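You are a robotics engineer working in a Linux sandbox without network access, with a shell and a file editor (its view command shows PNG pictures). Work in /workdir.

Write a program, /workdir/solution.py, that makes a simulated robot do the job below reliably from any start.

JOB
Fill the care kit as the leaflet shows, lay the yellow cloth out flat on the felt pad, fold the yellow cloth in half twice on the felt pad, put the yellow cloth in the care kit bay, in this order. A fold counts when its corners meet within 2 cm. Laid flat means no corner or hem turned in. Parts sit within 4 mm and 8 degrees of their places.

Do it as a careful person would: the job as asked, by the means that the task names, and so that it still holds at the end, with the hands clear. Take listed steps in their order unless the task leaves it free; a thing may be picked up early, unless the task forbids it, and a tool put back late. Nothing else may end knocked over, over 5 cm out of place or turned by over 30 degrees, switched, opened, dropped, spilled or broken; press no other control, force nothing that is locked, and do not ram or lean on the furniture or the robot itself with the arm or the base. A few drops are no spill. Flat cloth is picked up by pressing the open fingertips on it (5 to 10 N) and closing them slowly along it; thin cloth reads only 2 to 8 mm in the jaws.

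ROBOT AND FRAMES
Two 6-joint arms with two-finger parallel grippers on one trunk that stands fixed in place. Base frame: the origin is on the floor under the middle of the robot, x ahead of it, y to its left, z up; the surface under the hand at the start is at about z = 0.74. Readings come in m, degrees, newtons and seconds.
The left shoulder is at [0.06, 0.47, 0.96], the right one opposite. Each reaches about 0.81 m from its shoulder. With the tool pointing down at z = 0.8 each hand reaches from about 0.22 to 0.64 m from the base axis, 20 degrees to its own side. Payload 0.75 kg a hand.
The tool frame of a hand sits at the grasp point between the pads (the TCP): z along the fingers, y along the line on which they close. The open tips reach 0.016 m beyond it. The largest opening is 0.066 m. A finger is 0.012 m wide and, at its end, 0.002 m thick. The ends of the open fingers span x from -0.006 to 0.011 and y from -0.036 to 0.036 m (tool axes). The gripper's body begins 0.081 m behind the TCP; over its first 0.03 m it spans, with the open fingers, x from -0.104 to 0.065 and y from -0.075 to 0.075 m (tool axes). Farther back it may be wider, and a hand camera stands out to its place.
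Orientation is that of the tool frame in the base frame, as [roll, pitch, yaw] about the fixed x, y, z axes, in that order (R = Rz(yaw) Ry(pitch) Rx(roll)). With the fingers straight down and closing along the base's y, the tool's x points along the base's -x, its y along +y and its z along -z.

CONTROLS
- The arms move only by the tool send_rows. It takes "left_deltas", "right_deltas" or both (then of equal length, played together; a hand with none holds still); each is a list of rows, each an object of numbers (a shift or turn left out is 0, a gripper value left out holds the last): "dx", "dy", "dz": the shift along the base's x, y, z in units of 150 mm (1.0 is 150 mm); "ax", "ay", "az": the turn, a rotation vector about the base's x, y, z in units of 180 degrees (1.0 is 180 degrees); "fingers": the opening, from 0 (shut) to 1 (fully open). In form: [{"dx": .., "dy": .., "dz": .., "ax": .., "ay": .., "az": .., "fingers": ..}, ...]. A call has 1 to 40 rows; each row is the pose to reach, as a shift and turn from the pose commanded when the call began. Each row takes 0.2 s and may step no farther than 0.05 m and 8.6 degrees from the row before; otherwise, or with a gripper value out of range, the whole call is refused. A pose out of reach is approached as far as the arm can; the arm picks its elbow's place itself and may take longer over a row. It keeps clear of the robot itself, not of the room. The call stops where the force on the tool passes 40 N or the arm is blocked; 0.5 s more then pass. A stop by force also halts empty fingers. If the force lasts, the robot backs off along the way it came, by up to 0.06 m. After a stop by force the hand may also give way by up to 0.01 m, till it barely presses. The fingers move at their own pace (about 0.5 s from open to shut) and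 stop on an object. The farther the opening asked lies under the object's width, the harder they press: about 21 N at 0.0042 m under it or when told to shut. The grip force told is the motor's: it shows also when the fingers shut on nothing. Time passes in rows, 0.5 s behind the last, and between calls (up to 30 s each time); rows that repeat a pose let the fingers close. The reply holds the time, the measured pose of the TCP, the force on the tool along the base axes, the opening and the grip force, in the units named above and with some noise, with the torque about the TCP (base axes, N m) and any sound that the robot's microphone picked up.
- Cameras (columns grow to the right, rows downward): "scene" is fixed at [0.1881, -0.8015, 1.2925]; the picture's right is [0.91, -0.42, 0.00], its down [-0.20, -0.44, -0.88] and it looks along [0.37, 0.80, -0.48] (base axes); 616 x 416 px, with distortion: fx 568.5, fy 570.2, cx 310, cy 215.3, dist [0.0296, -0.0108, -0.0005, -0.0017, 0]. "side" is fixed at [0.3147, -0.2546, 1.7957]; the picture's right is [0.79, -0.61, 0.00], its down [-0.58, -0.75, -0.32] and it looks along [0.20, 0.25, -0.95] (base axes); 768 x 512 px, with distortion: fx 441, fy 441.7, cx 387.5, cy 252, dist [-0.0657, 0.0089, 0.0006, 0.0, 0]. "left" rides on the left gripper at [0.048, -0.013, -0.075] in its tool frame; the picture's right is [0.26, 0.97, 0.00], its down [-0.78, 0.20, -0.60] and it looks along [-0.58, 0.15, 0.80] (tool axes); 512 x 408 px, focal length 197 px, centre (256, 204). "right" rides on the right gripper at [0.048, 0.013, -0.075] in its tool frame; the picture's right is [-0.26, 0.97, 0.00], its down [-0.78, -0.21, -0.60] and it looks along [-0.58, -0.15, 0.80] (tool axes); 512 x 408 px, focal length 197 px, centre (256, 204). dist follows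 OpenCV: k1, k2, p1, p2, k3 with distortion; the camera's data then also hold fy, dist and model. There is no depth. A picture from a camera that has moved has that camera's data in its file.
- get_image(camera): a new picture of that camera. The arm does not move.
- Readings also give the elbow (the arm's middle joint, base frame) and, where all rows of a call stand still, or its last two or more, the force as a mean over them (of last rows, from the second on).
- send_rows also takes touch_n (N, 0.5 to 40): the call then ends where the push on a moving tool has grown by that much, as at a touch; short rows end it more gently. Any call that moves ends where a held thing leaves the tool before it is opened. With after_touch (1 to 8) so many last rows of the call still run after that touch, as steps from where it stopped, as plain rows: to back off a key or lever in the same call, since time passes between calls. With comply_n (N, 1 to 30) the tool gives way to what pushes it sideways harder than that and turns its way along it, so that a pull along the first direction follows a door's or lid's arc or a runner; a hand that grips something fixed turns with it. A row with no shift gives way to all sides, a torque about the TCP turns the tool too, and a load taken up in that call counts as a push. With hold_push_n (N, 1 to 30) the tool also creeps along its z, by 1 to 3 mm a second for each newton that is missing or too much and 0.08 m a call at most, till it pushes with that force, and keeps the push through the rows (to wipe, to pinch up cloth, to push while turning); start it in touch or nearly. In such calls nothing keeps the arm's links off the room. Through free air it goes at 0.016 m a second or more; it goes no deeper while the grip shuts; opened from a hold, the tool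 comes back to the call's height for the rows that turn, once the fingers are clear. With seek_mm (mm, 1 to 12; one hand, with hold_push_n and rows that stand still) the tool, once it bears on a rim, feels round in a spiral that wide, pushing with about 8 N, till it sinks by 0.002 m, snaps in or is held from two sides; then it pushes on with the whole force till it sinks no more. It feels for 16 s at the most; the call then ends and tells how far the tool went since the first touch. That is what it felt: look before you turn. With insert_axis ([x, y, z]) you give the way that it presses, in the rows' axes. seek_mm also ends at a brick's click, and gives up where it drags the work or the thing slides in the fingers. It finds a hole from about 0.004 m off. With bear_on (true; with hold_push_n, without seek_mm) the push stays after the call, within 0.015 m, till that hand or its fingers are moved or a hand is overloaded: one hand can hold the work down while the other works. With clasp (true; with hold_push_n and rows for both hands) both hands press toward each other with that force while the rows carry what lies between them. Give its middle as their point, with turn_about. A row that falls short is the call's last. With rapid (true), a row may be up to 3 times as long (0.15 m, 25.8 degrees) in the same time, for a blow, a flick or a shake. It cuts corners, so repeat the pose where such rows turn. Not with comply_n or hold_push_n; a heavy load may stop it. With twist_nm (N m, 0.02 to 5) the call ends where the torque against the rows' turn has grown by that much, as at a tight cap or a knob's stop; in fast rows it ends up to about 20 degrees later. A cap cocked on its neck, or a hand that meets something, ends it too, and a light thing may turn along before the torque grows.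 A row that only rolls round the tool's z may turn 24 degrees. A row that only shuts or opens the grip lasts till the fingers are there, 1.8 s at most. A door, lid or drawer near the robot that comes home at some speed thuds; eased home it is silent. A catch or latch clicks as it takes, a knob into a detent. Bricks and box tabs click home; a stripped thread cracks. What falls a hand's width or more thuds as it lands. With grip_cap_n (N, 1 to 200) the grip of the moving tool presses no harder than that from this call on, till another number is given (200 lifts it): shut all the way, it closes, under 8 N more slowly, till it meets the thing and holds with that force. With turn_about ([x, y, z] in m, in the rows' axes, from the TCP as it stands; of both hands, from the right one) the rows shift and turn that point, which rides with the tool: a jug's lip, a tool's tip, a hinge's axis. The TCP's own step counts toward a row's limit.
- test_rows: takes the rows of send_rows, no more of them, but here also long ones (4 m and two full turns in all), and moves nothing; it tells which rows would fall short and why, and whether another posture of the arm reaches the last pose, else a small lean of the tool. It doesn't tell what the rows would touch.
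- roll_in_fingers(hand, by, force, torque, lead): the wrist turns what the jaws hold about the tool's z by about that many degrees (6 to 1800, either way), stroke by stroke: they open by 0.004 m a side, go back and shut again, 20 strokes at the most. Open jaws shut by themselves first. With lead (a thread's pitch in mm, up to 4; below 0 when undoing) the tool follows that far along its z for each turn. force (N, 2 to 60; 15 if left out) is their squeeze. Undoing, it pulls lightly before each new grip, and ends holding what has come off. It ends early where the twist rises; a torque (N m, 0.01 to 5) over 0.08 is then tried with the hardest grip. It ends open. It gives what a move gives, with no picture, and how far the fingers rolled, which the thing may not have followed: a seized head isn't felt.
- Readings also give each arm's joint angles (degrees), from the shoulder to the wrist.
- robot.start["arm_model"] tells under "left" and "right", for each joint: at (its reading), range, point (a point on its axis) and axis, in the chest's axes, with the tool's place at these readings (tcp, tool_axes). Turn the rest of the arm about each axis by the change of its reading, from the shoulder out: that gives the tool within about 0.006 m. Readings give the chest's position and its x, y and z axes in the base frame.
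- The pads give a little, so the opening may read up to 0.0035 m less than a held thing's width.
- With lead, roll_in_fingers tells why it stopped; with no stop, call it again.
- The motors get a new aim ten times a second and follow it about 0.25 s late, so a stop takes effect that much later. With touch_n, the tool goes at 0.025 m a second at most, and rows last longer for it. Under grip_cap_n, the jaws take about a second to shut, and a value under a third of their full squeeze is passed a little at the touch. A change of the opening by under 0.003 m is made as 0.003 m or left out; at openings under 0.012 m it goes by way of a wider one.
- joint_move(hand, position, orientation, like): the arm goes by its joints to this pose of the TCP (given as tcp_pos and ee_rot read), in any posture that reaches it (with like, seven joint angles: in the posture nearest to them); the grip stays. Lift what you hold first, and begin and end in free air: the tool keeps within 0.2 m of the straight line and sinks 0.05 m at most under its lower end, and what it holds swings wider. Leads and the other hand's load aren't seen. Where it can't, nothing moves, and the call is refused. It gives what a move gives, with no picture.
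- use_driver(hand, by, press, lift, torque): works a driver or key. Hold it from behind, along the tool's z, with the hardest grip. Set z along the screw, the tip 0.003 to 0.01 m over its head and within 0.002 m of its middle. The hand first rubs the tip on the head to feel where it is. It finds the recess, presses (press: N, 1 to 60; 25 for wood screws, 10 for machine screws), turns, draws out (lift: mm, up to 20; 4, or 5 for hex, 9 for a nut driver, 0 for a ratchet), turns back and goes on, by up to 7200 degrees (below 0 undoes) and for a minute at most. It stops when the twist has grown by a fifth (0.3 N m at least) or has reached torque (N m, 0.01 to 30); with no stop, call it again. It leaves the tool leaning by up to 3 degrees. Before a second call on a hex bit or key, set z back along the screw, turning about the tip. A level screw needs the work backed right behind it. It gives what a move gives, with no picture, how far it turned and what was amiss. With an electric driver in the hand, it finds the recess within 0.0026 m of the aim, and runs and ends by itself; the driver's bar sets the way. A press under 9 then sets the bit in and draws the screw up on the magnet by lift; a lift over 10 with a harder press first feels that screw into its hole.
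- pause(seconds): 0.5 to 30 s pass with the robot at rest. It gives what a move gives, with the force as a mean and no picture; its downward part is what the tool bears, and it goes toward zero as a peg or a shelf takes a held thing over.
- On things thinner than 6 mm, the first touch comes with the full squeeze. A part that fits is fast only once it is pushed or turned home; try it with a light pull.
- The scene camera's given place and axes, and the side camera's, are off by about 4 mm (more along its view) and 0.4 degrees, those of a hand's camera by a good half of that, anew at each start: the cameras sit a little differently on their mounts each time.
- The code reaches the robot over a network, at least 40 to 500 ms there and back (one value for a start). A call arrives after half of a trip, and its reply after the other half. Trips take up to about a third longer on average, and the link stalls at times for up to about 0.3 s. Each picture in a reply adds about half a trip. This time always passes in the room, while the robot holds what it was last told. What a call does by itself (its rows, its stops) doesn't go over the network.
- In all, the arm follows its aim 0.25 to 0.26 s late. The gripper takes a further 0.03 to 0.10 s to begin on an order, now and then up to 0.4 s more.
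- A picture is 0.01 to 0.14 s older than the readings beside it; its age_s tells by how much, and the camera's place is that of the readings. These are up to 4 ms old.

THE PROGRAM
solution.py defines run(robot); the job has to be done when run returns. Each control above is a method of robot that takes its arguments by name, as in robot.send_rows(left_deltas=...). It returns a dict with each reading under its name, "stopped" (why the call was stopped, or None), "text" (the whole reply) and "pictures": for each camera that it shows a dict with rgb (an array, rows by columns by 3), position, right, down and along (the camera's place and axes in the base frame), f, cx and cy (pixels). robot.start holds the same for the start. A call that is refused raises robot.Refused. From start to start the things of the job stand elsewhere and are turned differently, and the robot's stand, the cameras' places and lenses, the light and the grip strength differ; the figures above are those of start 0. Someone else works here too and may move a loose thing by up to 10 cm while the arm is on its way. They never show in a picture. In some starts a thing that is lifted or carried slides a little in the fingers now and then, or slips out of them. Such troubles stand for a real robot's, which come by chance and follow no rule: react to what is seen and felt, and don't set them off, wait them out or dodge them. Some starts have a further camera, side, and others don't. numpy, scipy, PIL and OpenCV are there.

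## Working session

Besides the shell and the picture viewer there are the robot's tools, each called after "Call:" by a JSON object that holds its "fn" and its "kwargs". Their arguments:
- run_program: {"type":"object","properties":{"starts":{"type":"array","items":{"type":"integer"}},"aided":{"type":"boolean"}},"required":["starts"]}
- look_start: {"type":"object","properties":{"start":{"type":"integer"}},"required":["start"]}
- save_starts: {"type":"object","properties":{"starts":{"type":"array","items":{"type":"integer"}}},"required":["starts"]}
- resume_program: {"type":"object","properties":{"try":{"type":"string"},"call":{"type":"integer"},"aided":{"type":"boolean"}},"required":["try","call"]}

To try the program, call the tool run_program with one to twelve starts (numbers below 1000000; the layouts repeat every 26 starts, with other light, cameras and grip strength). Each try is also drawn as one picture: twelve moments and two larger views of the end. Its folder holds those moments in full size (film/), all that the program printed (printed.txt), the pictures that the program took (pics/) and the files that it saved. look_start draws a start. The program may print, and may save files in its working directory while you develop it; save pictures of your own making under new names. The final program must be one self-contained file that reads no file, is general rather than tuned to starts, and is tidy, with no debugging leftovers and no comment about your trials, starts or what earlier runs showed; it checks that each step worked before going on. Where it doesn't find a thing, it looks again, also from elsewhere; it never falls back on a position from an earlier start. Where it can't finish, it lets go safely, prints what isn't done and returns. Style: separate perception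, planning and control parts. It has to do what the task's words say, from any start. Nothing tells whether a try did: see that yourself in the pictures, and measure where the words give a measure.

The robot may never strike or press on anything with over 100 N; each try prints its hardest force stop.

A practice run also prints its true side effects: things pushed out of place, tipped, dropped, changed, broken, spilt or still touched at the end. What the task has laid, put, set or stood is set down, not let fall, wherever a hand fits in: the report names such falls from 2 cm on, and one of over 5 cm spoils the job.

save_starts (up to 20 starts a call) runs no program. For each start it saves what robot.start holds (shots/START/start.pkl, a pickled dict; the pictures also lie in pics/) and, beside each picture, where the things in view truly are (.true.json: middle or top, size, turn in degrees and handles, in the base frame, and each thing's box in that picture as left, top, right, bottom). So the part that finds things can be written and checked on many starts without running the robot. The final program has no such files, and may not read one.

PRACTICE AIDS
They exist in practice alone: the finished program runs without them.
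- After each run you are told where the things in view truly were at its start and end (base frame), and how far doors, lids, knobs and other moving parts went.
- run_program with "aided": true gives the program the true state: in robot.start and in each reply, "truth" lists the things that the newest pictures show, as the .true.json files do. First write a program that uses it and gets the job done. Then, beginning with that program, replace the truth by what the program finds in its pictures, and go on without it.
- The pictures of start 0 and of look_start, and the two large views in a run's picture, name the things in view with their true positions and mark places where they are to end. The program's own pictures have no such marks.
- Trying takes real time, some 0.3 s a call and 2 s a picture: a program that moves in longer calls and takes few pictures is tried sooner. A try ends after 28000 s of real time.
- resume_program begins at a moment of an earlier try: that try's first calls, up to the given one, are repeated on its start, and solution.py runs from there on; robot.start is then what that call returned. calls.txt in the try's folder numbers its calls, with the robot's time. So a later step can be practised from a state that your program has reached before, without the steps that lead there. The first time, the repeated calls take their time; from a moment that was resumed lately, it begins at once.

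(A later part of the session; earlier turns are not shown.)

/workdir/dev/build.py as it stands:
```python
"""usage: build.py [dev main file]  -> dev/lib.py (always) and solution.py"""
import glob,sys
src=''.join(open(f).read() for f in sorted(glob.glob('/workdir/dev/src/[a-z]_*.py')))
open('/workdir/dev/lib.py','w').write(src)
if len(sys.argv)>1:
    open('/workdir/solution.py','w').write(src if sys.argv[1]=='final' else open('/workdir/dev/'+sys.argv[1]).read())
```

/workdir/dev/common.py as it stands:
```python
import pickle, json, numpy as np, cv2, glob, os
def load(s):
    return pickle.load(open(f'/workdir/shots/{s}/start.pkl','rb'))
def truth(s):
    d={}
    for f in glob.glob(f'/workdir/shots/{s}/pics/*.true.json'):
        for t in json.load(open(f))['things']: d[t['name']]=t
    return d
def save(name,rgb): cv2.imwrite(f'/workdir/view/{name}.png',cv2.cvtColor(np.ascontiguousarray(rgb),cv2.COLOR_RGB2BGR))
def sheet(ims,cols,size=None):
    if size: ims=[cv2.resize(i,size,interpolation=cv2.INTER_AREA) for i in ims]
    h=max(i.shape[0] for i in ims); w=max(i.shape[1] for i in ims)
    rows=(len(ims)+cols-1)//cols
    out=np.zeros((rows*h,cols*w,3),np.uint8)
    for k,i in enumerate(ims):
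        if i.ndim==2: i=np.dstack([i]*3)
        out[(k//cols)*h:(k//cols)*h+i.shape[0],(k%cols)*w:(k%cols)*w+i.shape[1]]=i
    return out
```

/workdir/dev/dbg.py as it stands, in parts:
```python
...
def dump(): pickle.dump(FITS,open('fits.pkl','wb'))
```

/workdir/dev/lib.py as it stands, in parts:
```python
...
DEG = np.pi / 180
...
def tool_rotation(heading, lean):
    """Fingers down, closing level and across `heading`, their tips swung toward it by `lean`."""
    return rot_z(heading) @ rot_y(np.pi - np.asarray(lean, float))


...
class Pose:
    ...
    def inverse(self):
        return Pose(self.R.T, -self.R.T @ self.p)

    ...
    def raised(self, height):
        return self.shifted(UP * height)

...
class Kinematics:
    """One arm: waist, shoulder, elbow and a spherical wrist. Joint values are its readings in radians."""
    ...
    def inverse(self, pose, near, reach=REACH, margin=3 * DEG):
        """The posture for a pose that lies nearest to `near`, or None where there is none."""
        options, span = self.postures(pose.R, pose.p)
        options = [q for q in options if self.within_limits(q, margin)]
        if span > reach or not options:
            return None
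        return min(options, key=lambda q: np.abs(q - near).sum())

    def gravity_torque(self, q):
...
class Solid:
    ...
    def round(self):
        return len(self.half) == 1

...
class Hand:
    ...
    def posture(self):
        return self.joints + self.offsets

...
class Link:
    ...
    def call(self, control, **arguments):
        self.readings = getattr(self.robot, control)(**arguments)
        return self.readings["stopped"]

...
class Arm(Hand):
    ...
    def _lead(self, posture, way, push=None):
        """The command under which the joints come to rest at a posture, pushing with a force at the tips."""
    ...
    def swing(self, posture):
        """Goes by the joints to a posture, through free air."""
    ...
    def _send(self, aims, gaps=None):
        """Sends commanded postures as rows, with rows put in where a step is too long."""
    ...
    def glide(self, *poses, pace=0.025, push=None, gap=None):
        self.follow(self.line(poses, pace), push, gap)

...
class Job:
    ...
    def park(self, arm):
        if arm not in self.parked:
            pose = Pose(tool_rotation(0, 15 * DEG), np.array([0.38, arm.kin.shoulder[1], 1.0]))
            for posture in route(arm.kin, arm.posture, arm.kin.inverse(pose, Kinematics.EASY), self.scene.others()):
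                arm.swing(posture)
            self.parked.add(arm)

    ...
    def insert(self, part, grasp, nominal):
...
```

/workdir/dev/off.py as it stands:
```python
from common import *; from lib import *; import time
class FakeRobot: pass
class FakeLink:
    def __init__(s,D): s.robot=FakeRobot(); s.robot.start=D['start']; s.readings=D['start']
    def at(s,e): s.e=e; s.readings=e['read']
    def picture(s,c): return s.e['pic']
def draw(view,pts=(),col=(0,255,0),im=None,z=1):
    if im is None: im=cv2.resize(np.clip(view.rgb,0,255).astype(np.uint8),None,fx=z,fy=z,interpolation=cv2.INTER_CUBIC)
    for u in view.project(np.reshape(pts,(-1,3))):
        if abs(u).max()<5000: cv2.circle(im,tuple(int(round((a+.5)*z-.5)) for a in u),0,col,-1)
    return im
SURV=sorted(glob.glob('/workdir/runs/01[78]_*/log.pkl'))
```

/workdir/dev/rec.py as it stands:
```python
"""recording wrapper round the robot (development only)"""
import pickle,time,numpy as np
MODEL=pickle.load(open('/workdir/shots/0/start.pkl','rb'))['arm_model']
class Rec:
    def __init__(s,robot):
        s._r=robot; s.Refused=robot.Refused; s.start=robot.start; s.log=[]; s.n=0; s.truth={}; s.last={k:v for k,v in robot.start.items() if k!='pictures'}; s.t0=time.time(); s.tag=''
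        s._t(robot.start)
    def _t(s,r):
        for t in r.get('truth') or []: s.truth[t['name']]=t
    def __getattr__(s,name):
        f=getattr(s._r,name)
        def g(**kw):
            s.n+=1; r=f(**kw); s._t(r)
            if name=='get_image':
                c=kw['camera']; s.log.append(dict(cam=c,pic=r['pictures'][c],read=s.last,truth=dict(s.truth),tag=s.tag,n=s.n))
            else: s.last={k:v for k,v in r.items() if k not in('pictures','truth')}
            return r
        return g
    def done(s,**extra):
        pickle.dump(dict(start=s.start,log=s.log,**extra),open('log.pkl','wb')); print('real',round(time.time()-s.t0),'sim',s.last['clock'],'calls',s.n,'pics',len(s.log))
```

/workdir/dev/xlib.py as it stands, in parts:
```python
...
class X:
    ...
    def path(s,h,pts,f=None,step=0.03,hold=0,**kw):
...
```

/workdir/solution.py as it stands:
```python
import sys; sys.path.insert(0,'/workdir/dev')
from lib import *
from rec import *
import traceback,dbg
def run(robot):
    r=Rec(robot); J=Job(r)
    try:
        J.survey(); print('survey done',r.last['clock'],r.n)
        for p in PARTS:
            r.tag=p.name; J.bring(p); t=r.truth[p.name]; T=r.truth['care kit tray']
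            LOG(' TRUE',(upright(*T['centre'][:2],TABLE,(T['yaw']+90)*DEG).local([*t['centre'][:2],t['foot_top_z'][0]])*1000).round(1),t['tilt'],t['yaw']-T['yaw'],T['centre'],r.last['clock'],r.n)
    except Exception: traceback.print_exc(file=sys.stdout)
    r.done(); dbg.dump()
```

Call:
{"fn": "run_program", "kwargs": {"starts": [1,15], "aided": true}}

```text
start 1: the program ran to its end; ended at 264 s after 226 calls; force stops 0; side effects: none; picture: runs/021_start1/film.png
truly, at the start (base frame, m): care kit tray middle [0.507, -0.142, 0.753], turned -90.0 degrees; small oil bottle middle [0.735, -0.321, 0.783], turned -107.0 degrees; beeswax tin middle [0.681, -0.426, 0.752], turned -116.0 degrees; round wax dauber middle [0.59, -0.329, 0.776], turned -96.0 degrees; cork rubbing block middle [0.611, -0.442, 0.756], turned -103.0 degrees; cream filler stick middle [0.459, -0.397, 0.774], turned -86.0 degrees; orange filler stick middle [0.497, -0.344, 0.774], turned -86.0 degrees; red filler stick middle [0.501, -0.394, 0.774], turned -86.0 degrees; black filler stick middle [0.455, -0.347, 0.774], turned -86.0 degrees; yellow cloth middle [0.539, 0.19, 0.763], its own corners [[0.505, 0.179, 0.744], [0.56, 0.109, 0.744], [0.48, 0.16, 0.769], [0.612, 0.282, 0.748]], 20% lying open; felt pad top [0.555, 0.165, 0.743], turned -90.0 degrees; care kit bay top [0.453, -0.143, 0.746], turned -90.0 degrees; wax stick block middle [0.478, -0.37, 0.749], turned -86.0 degrees
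truly, at the end (base frame, m): care kit tray middle [0.507, -0.142, 0.753], turned -90.0 degrees; small oil bottle middle [0.623, -0.079, 0.795], turned -87.0 degrees; beeswax tin middle [0.624, -0.139, 0.769], turned -85.0 degrees; round wax dauber middle [0.624, -0.201, 0.788], turned -84.0 degrees; cork rubbing block middle [0.573, -0.197, 0.768], turned -89.0 degrees; cream filler stick middle [0.572, -0.064, 0.794], turned 178.0 degrees; orange filler stick middle [0.575, -0.094, 0.78], turned -88.0 degrees; red filler stick middle [0.575, -0.122, 0.78], turned -90.0 degrees; black filler stick middle [0.454, -0.347, 0.774], turned -86.0 degrees; yellow cloth middle [0.539, 0.19, 0.763], its own corners [[0.505, 0.179, 0.744], [0.56, 0.109, 0.744], [0.48, 0.16, 0.769], [0.612, 0.282, 0.748]], 20% lying open; felt pad top [0.555, 0.165, 0.743], turned -90.0 degrees; care kit bay top [0.453, -0.143, 0.746], turned -90.0 degrees; wax stick block middle [0.477, -0.37, 0.749], turned -86.0 degrees; leaflet middle [0.865, 0.044, 0.873], turned -89.0 degrees
survey done 46.8 44
Traceback (most recent call last):
  File "solution.py", line 10, in run
    r.tag=p.name; J.bring(p); t=r.truth[p.name]; T=r.truth['care kit tray']
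                  ~~~~~~~^^^
  File "/workdir/dev/lib.py", line 1517, in bring
    start = self.scene.things[part.name].pose
            ~~~~~~~~~~~~~~~~~^^^^^^^^^^^
KeyError: 'black filler stick'
real 296 sim 263.8 calls 226 pics 50

start 15: the program ran to its end; ended at 138 s after 106 calls; force stops 0; side effects: ck brush is still touched; picture: runs/021_start15/film.png
truly, at the start (base frame, m): care kit tray middle [0.506, -0.164, 0.753], turned -83.0 degrees; small oil bottle middle [0.733, -0.343, 0.783], turned -102.0 degrees; beeswax tin middle [0.756, -0.414, 0.752], turned -106.0 degrees; round wax dauber middle [0.609, -0.354, 0.776], turned -126.0 degrees; cork rubbing block middle [0.535, -0.439, 0.756], turned -114.0 degrees; cream filler stick middle [0.466, -0.368, 0.774], turned -88.0 degrees; orange filler stick middle [0.506, -0.317, 0.774], turned -88.0 degrees; red filler stick middle [0.508, -0.367, 0.774], turned -88.0 degrees; black filler stick middle [0.464, -0.318, 0.774], turned -88.0 degrees; yellow cloth middle [0.54, 0.19, 0.763], its own corners [[0.505, 0.179, 0.744], [0.56, 0.109, 0.744], [0.48, 0.16, 0.769], [0.612, 0.282, 0.748]], 20% lying open; felt pad top [0.555, 0.165, 0.743], turned -90.0 degrees; care kit bay top [0.452, -0.17, 0.746], turned -83.0 degrees
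truly, at the end (base frame, m): care kit tray middle [0.506, -0.164, 0.753], turned -83.0 degrees; small oil bottle middle [0.615, -0.088, 0.795], turned -74.0 degrees; beeswax tin middle [0.621, -0.149, 0.769], turned -46.0 degrees; round wax dauber middle [0.61, -0.354, 0.796], turned -126.0 degrees; cork rubbing block middle [0.535, -0.439, 0.756], turned -114.0 degrees; cream filler stick middle [0.466, -0.368, 0.774], turned -88.0 degrees; orange filler stick middle [0.506, -0.317, 0.774], turned -88.0 degrees; red filler stick middle [0.508, -0.367, 0.774], turned -88.0 degrees; black filler stick middle [0.464, -0.318, 0.774], turned -88.0 degrees; yellow cloth middle [0.54, 0.19, 0.763], its own corners [[0.505, 0.179, 0.744], [0.56, 0.109, 0.744], [0.48, 0.16, 0.769], [0.612, 0.282, 0.748]], 20% lying open; felt pad top [0.555, 0.165, 0.743], turned -90.0 degrees; care kit bay top [0.452, -0.17, 0.746], turned -83.0 degrees; wax stick block middle [0.486, -0.343, 0.749], turned -88.0 degrees
survey done 52.8 44
Traceback (most recent call last):
  File "solution.py", line 10, in run
    r.tag=p.name; J.bring(p); t=r.truth[p.name]; T=r.truth['care kit tray']
                  ~~~~~~~^^^
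  File "/workdir/dev/lib.py", line 1521, in bring
    self.pick(part, pick)
    ~~~~~~~~~^^^^^^^^^^^^
  File "/workdir/dev/lib.py", line 1473, in pick
    self.check_hold(arm, grasp.width)
    ~~~~~~~~~~~~~~~^^^^^^^^^^^^^^^^^^
  File "/workdir/dev/lib.py", line 1481, in check_hold
    raise Mishap("the part is not made out in the fingers")
lib.Mishap: the part is not made out in the fingers
real 146 sim 138.0 calls 106 pics 27
```

```bash
cd /workdir; sed 's/np.float64//g' runs/021_start1/log.txt | cut -c1-150; echo; sed 's/np.float64//g' runs/021_start15/log.txt | tail -n +11| cut -c1-150
```

```text
   reg left pad r1 sup 0.61 n 70 chi 0.0
   reg left pad r1 sup 0.52 n 67 chi 1.8
   reg right pad r0 sup 0.67 n 40 chi 2.0
   find leaflet [0.762 0.05  0.74 ] [3.1, 24316.9]
   find stick block [ 0.477 -0.368  0.74 ] [3.8, 5491.2]
   find small oil bottle [ 0.736 -0.32   0.74 ] [3.0, 2968.6]
   find beeswax tin [ 0.68  -0.428  0.74 ] [4.0, 4437.7]
   find round wax dauber [ 0.59  -0.328  0.74 ] [4.3, 2612.3]
   find cork rubbing block [ 0.613 -0.443  0.74 ] [3.8, 3047.8]
   stick cream filler stick [-0.3  2.6  0.6 -0.7]
   stick orange filler stick [-0.1 -0.4  2.8 -1.3]
   stick red filler stick [ 1.4 -0.4  0.1 -1.1]
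   stick black filler stick [-0.3 -0.5 -0.6  0.4]
small oil bottle ('right', 0, (35.0), (0.047)) 0.9 0.8 True
   refine small oil bottle d [-1.1 -0.8  0.1] edge step [-0.3 -0.3  0.1] sup 0.79 n 93 col 3.5 6192
  gripped 32.5 of 34.6
   held [(0.87, [-0.2, 0.3, 0.1, 0.0, 0.0, -0.3]), (0.84, [-0.2, 0.4, 0.1, 0.1, -0.0, -0.4])] n 109
   held [(0.84, [-0.0, 0.1, 0.0, 0.0, 0.0, -0.0]), (0.73, [-0.1, 0.3, 0.0, 0.2, 0.0, -0.0])] n 106
   held [(0.89, [-0.1, 0.1, 0.0, 0.0, 0.1, 0.0]), (0.33, [-0.0, 23.5, 0.0, 5.8, -0.3, -13.5])] n 112
  before [0.2 0.2 0.4]
  down [ 0.5 -0.9 -2. ]
  down [0.3 0.2 0.2]
  push [1.  0.8 0.1]
   reg right tray r0 sup 0.62 n 89 chi 0.4
 TRUE [116.  63.  12.] 0 3.0 [0.507, -0.142, 0.753] 84.3 69
beeswax tin ('right', 0, (25.0), (0.023)) 0.8 3.2 True
   refine beeswax tin d [1.8 1.8 0.2] edge step [-0.6  0.6  0.2] sup 0.69 n 79 col 4.0 4857
  gripped 49.6 of 50.4
   held [(0.86, [-0.2, -0.4, 0.1, -1.2, -0.1, -2.3]), (0.9, [-0.2, -0.3, 0.1, -1.0, -0.1, -3.2])] n 106
   held [(0.8, [-0.1, 0.0, 0.0, 0.2, 0.0, -0.6]), (0.22, [-0.1, -31.8, 0.0, -13.1, 0.1, 2.9])] n 98
   held [(0.9, [-0.1, 0.0, 0.0, 0.1, 0.0, -0.3]), (0.21, [-0.0, -25.9, -0.0, -14.5, 0.1, 9.1])] n 112
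  before [0.9 0.5 0.4]
  down [1.3 0.1 1.6]
  down [0.5 0.1 1.3]
  push [0.7 0.4 1.3]
   reg right tray r0 sup 0.72 n 176 chi 1.5
 TRUE [117.   3.  17.] 0 5.0 [0.507, -0.142, 0.753] 114.2 95
round wax dauber ('right', 0, (20.0), (0.04)) 0.4 0.4 True
   refine round wax dauber d [ 0.5  0.2 -0.1] edge step [-0.5  0.2 -0.1] sup 0.80 n 64 col 4.0 2998
  gripped 22.9 of 24.4
   reg right tray r0 sup 0.73 n 56 chi 0.2
   held [(0.7, [0.1, -0.0, -0.1, -1.1, -0.0, -0.4]), (0.36, [0.1, 8.4, -0.0, 2.4, 0.1, -13.8])] n 62
   held [(0.74, [0.0, 0.2, -0.0, -0.3, -0.1, -0.1]), (0.47, [-0.0, 4.3, 0.0, 1.9, -0.2, -0.5])] n 70
   held [(0.73, [0.2, 0.1, -0.1, -0.0, -0.1, 0.1]), (0.62, [-0.2, 6.7, 0.1, 4.7, 0.5, -2.2])] n 69
  before [ 1.8 -0.5  2.7]
  down [ 0.3 -0.3 -0.5]
  down [ 0.2 -0.2  0. ]
  push [ 0.3 -0.4 -0.5]
 TRUE [117. -59.  12.] 0 6.0 [0.507, -0.142, 0.753] 145.1 122
cork rubbing block ('right', 0, (5.0), (0.028)) 0.5 2.8 True
   refine cork rubbing block d [-1.7  2.4 -0. ] edge step [-0.7 -0.4 -0. ] sup 0.88 n 67 col 4.8 3052
  gripped 26.7 of 28.0
   held [(0.85, [0.1, -0.2, 0.1, -0.8, 0.2, -0.3]), (0.7, [0.0, -13.9, 0.1, -0.1, 0.1, -4.0])] n 71
   held [(0.7, [-0.0, -0.7, 0.2, 0.1, 0.1, -0.1]), (0.67, [-0.1, -22.4, 0.1, -17.0, 0.3, 12.2])] n 60
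   held [(0.83, [-0.1, -0.6, 0.3, -0.1, 0.5, 0.2]), (0.43, [-0.1, 16.0, 0.1, -9.4, 0.1, 5.8])] n 70
  before [-1.6 -0.9  0.5]
  down [-0.6 -0.6 -1.8]
  down [-0.7 -0.6 -0.9]
  push [ 0.2 -0.1 -1. ]
 TRUE [ 66. -55.  12.] 0 1.0 [0.507, -0.142, 0.753] 175.1 149
cream filler stick ('right', 0, (30.0), (0.049)) 1.6 0.7 True
   refine cream filler stick d [ 1.1  4.9 -0. ] edge step [-0.4 -0.4 -0. ] sup 0.58 n 28 col 4.3 1429
  gripped 13.0 of 14.0
   held [(0.64, [-0.1, -0.0, -0.0, 0.8, 0.2, 0.4]), (0.65, [-0.4, 1.8, 0.2, 4.4, 0.7, -3.2])] n 39
   held [(0.48, [0.0, 0.2, -0.0, 0.4, -0.2, -0.1]), (0.33, [-0.1, -28.5, 0.0, -32.5, 0.3, 12.3])] n 29
   held [(0.52, [-0.0, 0.1, -0.1, 0.3, -0.3, -0.2]), (0.15, [-0.0, -16.1, -0.0, -28.7, 0.1, 6.9])] n 30
  before [0.2 0.3 0.1]
  down [ 0.9 -0.9  1.5]
  down [ 3.5  2.1 10.5]
  push [ 4.3  2.3 10.5]
 TRUE [65. 78. 26.] 0 268.0 [0.507, -0.142, 0.753] 203.7 173
orange filler stick ('right', 0, (30.0), (0.049)) 1.0 1.4 True
   refine orange filler stick d [ 1.5 -1.5 -0. ] edge step [ 0.2 -1.1 -0. ] sup 0.70 n 30 col 2.9 1474
  gripped 13.0 of 14.0
   held [(0.82, [0.2, 0.1, -0.0, 0.3, -0.5, -0.1]), (0.77, [0.2, -0.2, -0.1, 0.3, -0.4, -0.5])] n 50
   held [(0.87, [0.1, -0.0, 0.1, -0.1, -0.1, 0.0]), (0.79, [-0.2, -0.1, 0.1, 1.2, 0.6, -1.9])] n 55
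   held [(0.79, [-0.0, 0.2, 0.1, 0.2, 0.1, -0.1]), (0.59, [-0.4, 3.8, 0.3, 4.3, 1.1, -3.1])] n 49
  before [ 0.7 -0.2  1.1]
  down [ 0.6  0.1 -2.2]
  down [-0.  -0.1 -0.6]
  push [ 0.4  0.4 -0.7]
   reg right tray r0 sup 0.78 n 199 chi 0.9
 TRUE [68. 48. 12.] 0 2.0 [0.507, -0.142, 0.753] 234.9 200
red filler stick ('right', 0, (25.0), (0.049)) 0.8 0.8 True
   refine red filler stick d [-0.5  3.4 -0. ] edge step [ 0.2 -1.  -0. ] sup 0.65 n 26 col 3.3 1280
  gripped 13.0 of 14.0
   held [(0.41, [0.2, 0.1, -0.2, 1.4, -0.6, 0.4]), (0.78, [0.1, -0.1, 0.1, 3.6, -0.0, -2.4])] n 22
   reg right pad r0 sup 0.46 n 36 chi 0.5
   held [(0.75, [-0.0, -0.0, 0.2, 0.2, 0.1, 0.2]), (0.73, [0.1, -1.6, 0.2, 0.3, 0.4, -1.1])] n 45
   held [(0.68, [0.1, 0.6, 0.1, 0.9, 0.1, -0.4]), (0.62, [0.0, 1.0, 0.2, 1.6, 0.3, -1.4])] n 41
  before [0.6 0.8 0.9]
  down [-0.8  0.4 -1. ]
  down [-0.6 -0.8 -1.2]
  push [-0.3 -0.6 -1. ]
   reg right pad r0 sup 0.76 n 78 chi 0.7
 TRUE [68. 20. 12.] 0 0.0 [0.507, -0.142, 0.753] 263.8 226

   stick orange filler stick [ 0.4 -0.4  3.5 -3.2]
   stick red filler stick [ 3.1 -0.3  0.1 -3.1]
   stick black filler stick [-0.1 -0.4 -0.5 -0.4]
small oil bottle ('right', 0, (35.0), (0.047)) 0.9 0.8 True
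   refine small oil bottle d [0.4 0.1 0.3] edge step [-0.5  0.4  0.3] sup 0.67 n 77 col 3.5 5795
  gripped 32.7 of 34.6
   held [(0.77, [-0.1, 0.9, 0.0, 0.9, -0.3, -1.3]), (0.76, [-0.1, 1.4, 0.0, 1.2, -0.3, -1.6])] n 98
   held [(0.77, [-0.1, 0.2, 0.0, 0.2, 0.0, -0.2]), (0.77, [-0.1, 0.7, 0.1, 0.4, 0.1, -0.2])] n 95
   held [(0.75, [0.0, 0.1, -0.0, 0.1, -0.1, -0.0]), (0.36, [0.0, 17.1, 0.0, 3.3, -0.2, -9.4])] n 92
  before [0.4 0.3 0.3]
  down [-0.5 -0.6 -1.9]
  down [-0.4 -0.5 -0.1]
  push [ 1.8  0.6 -0.3]
   reg right tray r0 sup 0.59 n 83 chi 0.3
 TRUE [117.4  62.1  12. ] 0 9.0 [0.506, -0.164, 0.753] 94.0 71
beeswax tin ('right', 0, (40.0), (0.023)) 1.5 4.0 True
   refine beeswax tin d [1.3 0.1 0.2] edge step [-0.6  0.4  0.2] sup 0.58 n 63 col 3.9 5082
  gripped 48.6 of 50.4
   held [(0.82, [-0.0, 0.0, -0.0, 1.4, -0.3, -0.6]), (0.84, [0.0, 0.4, -0.1, 1.9, -0.3, -1.6])] n 99
   held [(0.84, [-0.0, 0.3, 0.0, 0.5, -0.0, -0.6]), (0.37, [-0.1, 9.3, 0.1, -9.1, -0.1, -3.2])] n 99
   reg right tray r0 sup 0.79 n 282 chi 0.8
   held [(0.83, [-0.0, 0.1, 0.0, 0.1, 0.1, -0.3]), (0.33, [-0.1, -13.0, 0.0, -11.2, -0.0, -9.3])] n 106
  before [-0.8  1.2  0.5]
  down [-0.9  0.3 -0.8]
  down [0.3 0.6 0.2]
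  push [1.1 0.5 0. ]
   reg right tray r0 sup 0.66 n 105 chi 1.0
 TRUE [116.    0.9  17. ] 0 37.0 [0.506, -0.164, 0.753] 125.6 96
round wax dauber ('right', 0, (20.0), (0.04)) 0.4 0.4 True
   refine round wax dauber d [ 0.4  0.1 -0.1] edge step [ 0.1  0.1 -0.1] sup 0.65 n 53 col 4.1 2889
  gripped 23.0 of 24.4
   reg right tray r0 sup 0.66 n 60 chi 0.7
   held [(0.23, [0.1, 0.3, -0.0, 0.1, -0.5, -0.5]), (0.28, [-0.1, 2.4, 0.1, 4.4, 0.3, -6.0])] n 20
```

```bash
cd /workdir/dev; python - <<'EOF'
from common import *; import lib
def crop(f,S=400):
    p=f['pts']; c=(p.min(0)+p.max(0))/2; r=max(np.ptp(p,axis=0))/2*1.25+8; k=S/(2*r)
    im=cv2.warpAffine(f['im'],np.float32([[k,0,S/2-k*c[0]],[0,k,S/2-k*c[1]]]),(S,S),flags=cv2.INTER_CUBIC)
    for u in (p-c)*k+S/2: cv2.circle(im,(int(round(u[0])),int(round(u[1]))),1,(255,0,255),-1)
    return im
F=[f for f in pickle.load(open('/workdir/runs/021_start1/fits.pkl','rb')) if f['who'] in('refine','fit_held')]
G=[f for f in pickle.load(open('/workdir/runs/021_start15/fits.pkl','rb')) if f['who'] in('refine','fit_held')]
save('a',sheet([crop(f) for f in [F[28],F[29],F[31],F[33],F[42],F[43],G[14],G[15]]],4))
EOF
```

```text
(no output)
```

View /workdir/view/a.png

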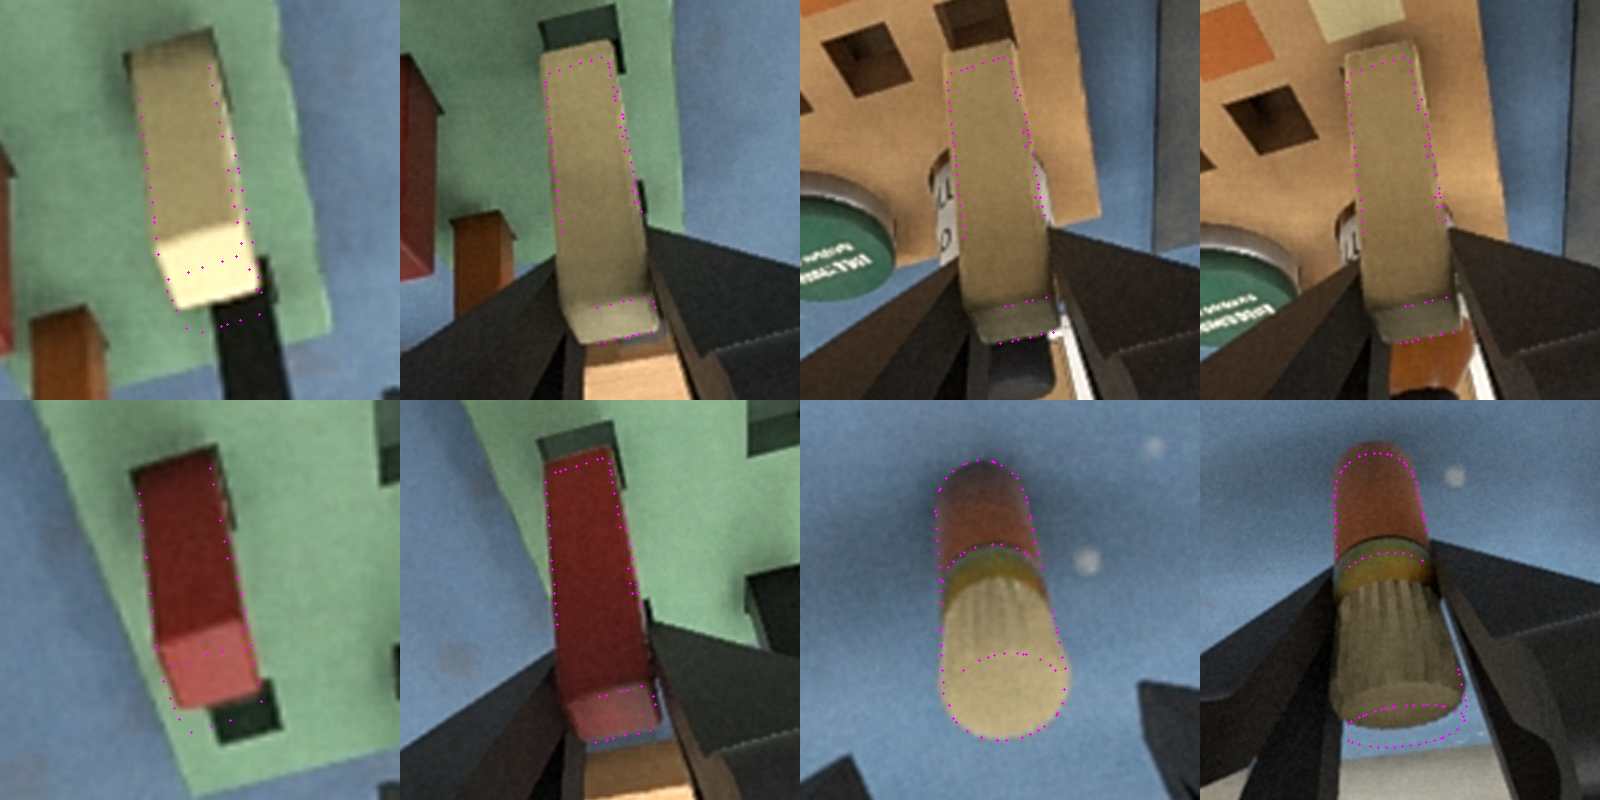

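```bash
cd /workdir/dev; cat > m_settle.py <<'EOF'
import sys; sys.path.insert(0,'/workdir/dev')
from lib import *
from rec import *
def run(robot):
    r=Rec(robot); J=Job(r); a=J.right; J.park(J.left); rng=np.random.default_rng(1); out=[]
    def note(tag): out.append((tag,a.aim.copy(),a.posture.copy(),r.last['clock']))
    for k in range(6):
        P=Pose(tool_rotation(rng.uniform(0,1.0),rng.uniform(10,50)*DEG),np.array([rng.uniform(.52,.6),rng.uniform(-.25,-.1),.87]))
        q=a.kin.inverse(P.raised(.03),Kinematics.EASY)
        if q is None: continue
        a.swing(q); note('swing'); a.glide(P); note('glide'); a.link.call('pause',seconds=2); note('pause')
        for j in range(14):
            # single small steps of the command, all three big joints, plain
            d=np.r_[rng.choice([-1,1],3)*rng.uniform(.02,.25,3)*DEG,0,0,0]
            goal=a.posture+d; way=np.sign(d); aim=a._lead(goal,way)
            n=[1,3][j%2]; a._send([aim]*n); note(f'step{n}')
            if j%5==4: a.link.call('pause',seconds=2); note('pause')
    pickle.dump(out,open('out.pkl','wb')); r.done()
EOF
python build.py m_settle.py
```

```text
(no output)
```

Call:
{"fn": "run_program", "kwargs": {"starts": [1]}}

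```text
start 1: the program ran to its end; ended at 147 s after 115 calls; force stops 0; side effects: none; picture: runs/022_start1/film.png
truly, at the start (base frame, m): care kit tray middle [0.507, -0.142, 0.753], turned -90.0 degrees; small oil bottle middle [0.735, -0.321, 0.783], turned -107.0 degrees; beeswax tin middle [0.681, -0.426, 0.752], turned -116.0 degrees; round wax dauber middle [0.59, -0.329, 0.776], turned -96.0 degrees; cork rubbing block middle [0.611, -0.442, 0.756], turned -103.0 degrees; cream filler stick middle [0.459, -0.397, 0.774], turned -86.0 degrees; orange filler stick middle [0.497, -0.344, 0.774], turned -86.0 degrees; red filler stick middle [0.501, -0.394, 0.774], turned -86.0 degrees; black filler stick middle [0.455, -0.347, 0.774], turned -86.0 degrees; yellow cloth middle [0.539, 0.19, 0.763], its own corners [[0.505, 0.179, 0.744], [0.56, 0.109, 0.744], [0.48, 0.16, 0.769], [0.612, 0.282, 0.748]], 20% lying open; felt pad top [0.555, 0.165, 0.743], turned -90.0 degrees; care kit bay top [0.453, -0.143, 0.746], turned -90.0 degrees; wax stick block middle [0.478, -0.37, 0.749], turned -86.0 degrees
truly, at the end (base frame, m): care kit tray middle [0.507, -0.142, 0.753], turned -90.0 degrees; small oil bottle middle [0.735, -0.321, 0.783], turned -107.0 degrees; beeswax tin middle [0.681, -0.426, 0.752], turned -116.0 degrees; round wax dauber middle [0.59, -0.329, 0.776], turned -96.0 degrees; cork rubbing block middle [0.611, -0.442, 0.756], turned -103.0 degrees; cream filler stick middle [0.459, -0.397, 0.774], turned -86.0 degrees; orange filler stick middle [0.497, -0.344, 0.774], turned -86.0 degrees; red filler stick middle [0.501, -0.394, 0.774], turned -86.0 degrees; black filler stick middle [0.455, -0.347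, 0.774], turned -86.0 degrees; yellow cloth middle [0.539, 0.19, 0.763], its own corners [[0.505, 0.179, 0.744], [0.56, 0.109, 0.744], [0.48, 0.16, 0.769], [0.612, 0.282, 0.748]], 20% lying open; felt pad top [0.555, 0.165, 0.743], turned -90.0 degrees; care kit bay top [0.453, -0.143, 0.746], turned -90.0 degrees; wax stick block middle [0.478, -0.37, 0.749], turned -86.0 degrees; leaflet middle [0.865, 0.044, 0.873], turned -89.0 degrees
real 94 sim 146.9 calls 115 pics 0
```

```bash
cd /workdir/dev; cat > t20.py <<'EOF'
from off import *
O=pickle.load(open('/workdir/runs/022_start1/out.pkl','rb')); S0=load(1); k=Kinematics(S0['arm_model']['right'],np.array([0,0,.96]))
np.set_printoptions(linewidth=200,suppress=True,precision=2)
last=None
for i,(tag,aim,q,t) in enumerate(O[:42]):
    tq=-k.gravity_torque(q); e=(aim-q-Arm.SAG*tq)/DEG
    if last is not None: print(f'{tag:6s} daim',((aim-last[0])/DEG)[:3],'moved',((q-last[1])/DEG)[:3],'slack',e, 'F',((Arm.FRICTION+Arm.LOADED_FRICTION*abs(tq))/DEG)[:3] if tag=='glide' else '')
    last=(aim,q)
EOF
python t20.py
```

```text
glide  daim [0.3  3.22 1.12] moved [0.11 3.15 1.31] slack [ 0.11  0.9   0.31 -0.54 -0.36  0.26] F [0.15 0.8  0.36]
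pause  daim [0. 0. 0.] moved [0.04 0.02 0.13] slack [ 0.07  0.87  0.18 -0.14 -0.27  0.17] F 
step1  daim [-0.43 -1.78  0.33] moved [-0.25 -0.14  0.57] slack [-0.11 -0.78 -0.06  1.21  0.2  -1.19] F 
step3  daim [-0.24 -0.16 -0.39] moved [-0.24 -0.29 -0.  ] slack [-0.1  -0.65 -0.45  1.29  0.1  -1.11] F 
step1  daim [-0.17  1.5  -0.02] moved [-0.07 -0.01 -0.02] slack [-0.21  0.86 -0.45 -0.7  -0.1   0.6 ] F 
step3  daim [-0.02  0.13  0.  ] moved [ 0.01  0.09 -0.05] slack [-0.24  0.9  -0.4   2.09 -0.02 -1.91] F 
step1  daim [-0.15 -1.88 -0.11] moved [-0.15 -0.18 -0.1 ] slack [-0.24 -0.81 -0.4  -0.89  0.02  0.91] F 
pause  daim [0. 0. 0.] moved [-0.04 -0.05 -0.13] slack [-0.2  -0.76 -0.28 -1.29  0.01  1.31] F 
step3  daim [ 0.4   1.8  -0.22] moved [0.1  0.13 0.02] slack [ 0.11  0.91 -0.52  1.4   0.2  -1.4 ] F 
step1  daim [-0.46 -1.87 -0.07] moved [-0.3  -0.15 -0.05] slack [-0.05 -0.81 -0.54  0.5   0.3  -0.3 ] F 
step3  daim [ 0.34 -0.11  0.15] moved [ 0.25 -0.08 -0.06] slack [ 0.04 -0.84 -0.34 -0.   -0.2  -0.4 ] F 
step1  daim [-0.35  1.72  0.91] moved [-0.14 -0.01  0.18] slack [-0.17  0.89  0.39  0.    0.1  -0.2 ] F 
step3  daim [0.45 0.1  0.02] moved [-0.    0.12  0.02] slack [ 0.29  0.87  0.4  -2.7   0.    3.1 ] F 
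pause  daim [0. 0. 0.] moved [0.02 0.01 0.06] slack [ 0.27  0.87  0.34 -2.7   0.02  3.1 ] F 
step1  daim [ 0.08 -0.   -0.9 ] moved [ 0.09  0.04 -0.26] slack [ 0.26  0.82 -0.3  -1.91  0.    1.69] F 
step3  daim [-0.07 -1.84 -0.28] moved [ 0.22 -0.2  -0.17] slack [-0.03 -0.81 -0.4   0.89 -0.11 -0.91] F 
step1  daim [ 0.26  1.63 -0.12] moved [ 0.04 -0.01 -0.11] slack [ 0.19  0.83 -0.42 -0.28  0.09  0.42] F 
step3  daim [-0.55 -1.72  0.85] moved [-0.16  0.02 -0.01] slack [-0.21 -0.9   0.44 -0.61 -0.08  0.29] F 
swing  daim [-18.92  -1.96  -5.85] moved [-18.95  -1.92  -5.11] slack [-0.18 -0.95 -0.29  0.83  0.02 -0.75] F 
glide  daim [0.   4.56 2.12] moved [-0.01  2.79  1.51] slack [-0.17  0.84  0.32  0.62  0.04 -0.57] F [0.15 0.81 0.36]
pause  daim [0. 0. 0.] moved [-0.02  0.18  0.01] slack [-0.15  0.66  0.31  0.52  0.03 -0.57] F 
step1  daim [-0.12 -1.62 -0.69] moved [-0.01 -0.03 -0.02] slack [-0.26 -0.93 -0.37  0.1   0.11 -0.4 ] F 
step3  daim [ 0.64 -0.08  0.95] moved [ 0.35 -0.02  0.11] slack [ 0.03 -0.99  0.47  0.5   0.11 -0.7 ] F 
step1  daim [-0.38  1.87 -1.04] moved [-0.15  0.12 -0.1 ] slack [-0.19  0.76 -0.48 -0.21  0.08  0.1 ] F 
step3  daim [-0.17 -1.63  0.01] moved [-0.33 -0.06 -0.13] slack [-0.03 -0.81 -0.34 -0.59 -0.08  0.51] F 
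step1  daim [ 0.24 -0.11 -0.04] moved [ 0.03 -0.04 -0.02] slack [ 0.18 -0.88 -0.36 -0.31 -0.    0.29] F 
pause  daim [0. 0. 0.] moved [-0.02 -0.06 -0.07] slack [ 0.2  -0.82 -0.29 -0.4  -0.    0.3 ] F 
step3  daim [ 0.07  1.68 -0.23] moved [ 0.1   0.01 -0.03] slack [ 0.16  0.85 -0.5  -0.11  0.21  0.09] F 
step1  daim [ 0.16 -1.78 -0.08] moved [ 0.05 -0.11 -0.16] slack [ 0.27 -0.82 -0.42  0.41 -0.11 -0.59] F 
step3  daim [ 0.09 -0.09  0.93] moved [ 0.03 -0.12  0.01] slack [ 0.33 -0.79  0.5  -0.61 -0.11  0.89] F 
step1  daim [-0.1 -0.1 -0.1] moved [0.   0.01 0.01] slack [ 0.22 -0.9   0.39  0.32 -0.1  -0.39] F 
step3  daim [ 0.12  1.89 -0.79] moved [ 0.2   0.24 -0.02] slack [ 0.15  0.75 -0.39  0.38  0.12 -0.52] F 
pause  daim [0. 0. 0.] moved [ 0.01  0.05 -0.1 ] slack [ 0.13  0.7  -0.28  0.38  0.11 -0.52] F 
step1  daim [-0.46 -1.64 -0.23] moved [-0.1   0.   -0.29] slack [-0.22 -0.94 -0.23  0.11 -0.01 -0.39] F 
step3  daim [-0.11  0.02  0.71] moved [-0.03 -0.07  0.02] slack [-0.31 -0.85  0.46  0.49  0.   -0.61] F 
step1  daim [ 0.52 -0.05 -0.91] moved [ 0.05 -0.02 -0.01] slack [ 0.17 -0.88 -0.45 -0.19 -0.01  0.01] F 
step3  daim [-0.47  1.93 -0.11] moved [-0.14  0.29 -0.13] slack [-0.17  0.77 -0.42 -0.21  0.13  0.19] F 
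swing  daim [ 12.05   2.49 -11.67] moved [ 12.23   2.54 -11.62] slack [-0.35  0.77 -0.44  0.07  0.24 -0.01] F 
glide  daim [-0.3   2.63  2.28] moved [-0.33  2.54  1.63] slack [-0.32  0.87  0.2   0.1   0.11 -0.06] F [0.15 0.86 0.36]
pause  daim [0. 0. 0.] moved [-0.    0.04  0.13] slack [-0.31  0.83  0.06  0.01  0.2  -0.06] F 
step1  daim [ 0.5   0.16 -0.49] moved [ 0.11  0.09 -0.02] slack [ 0.08  0.91 -0.4   0.8   0.01 -0.8 ] F 
```

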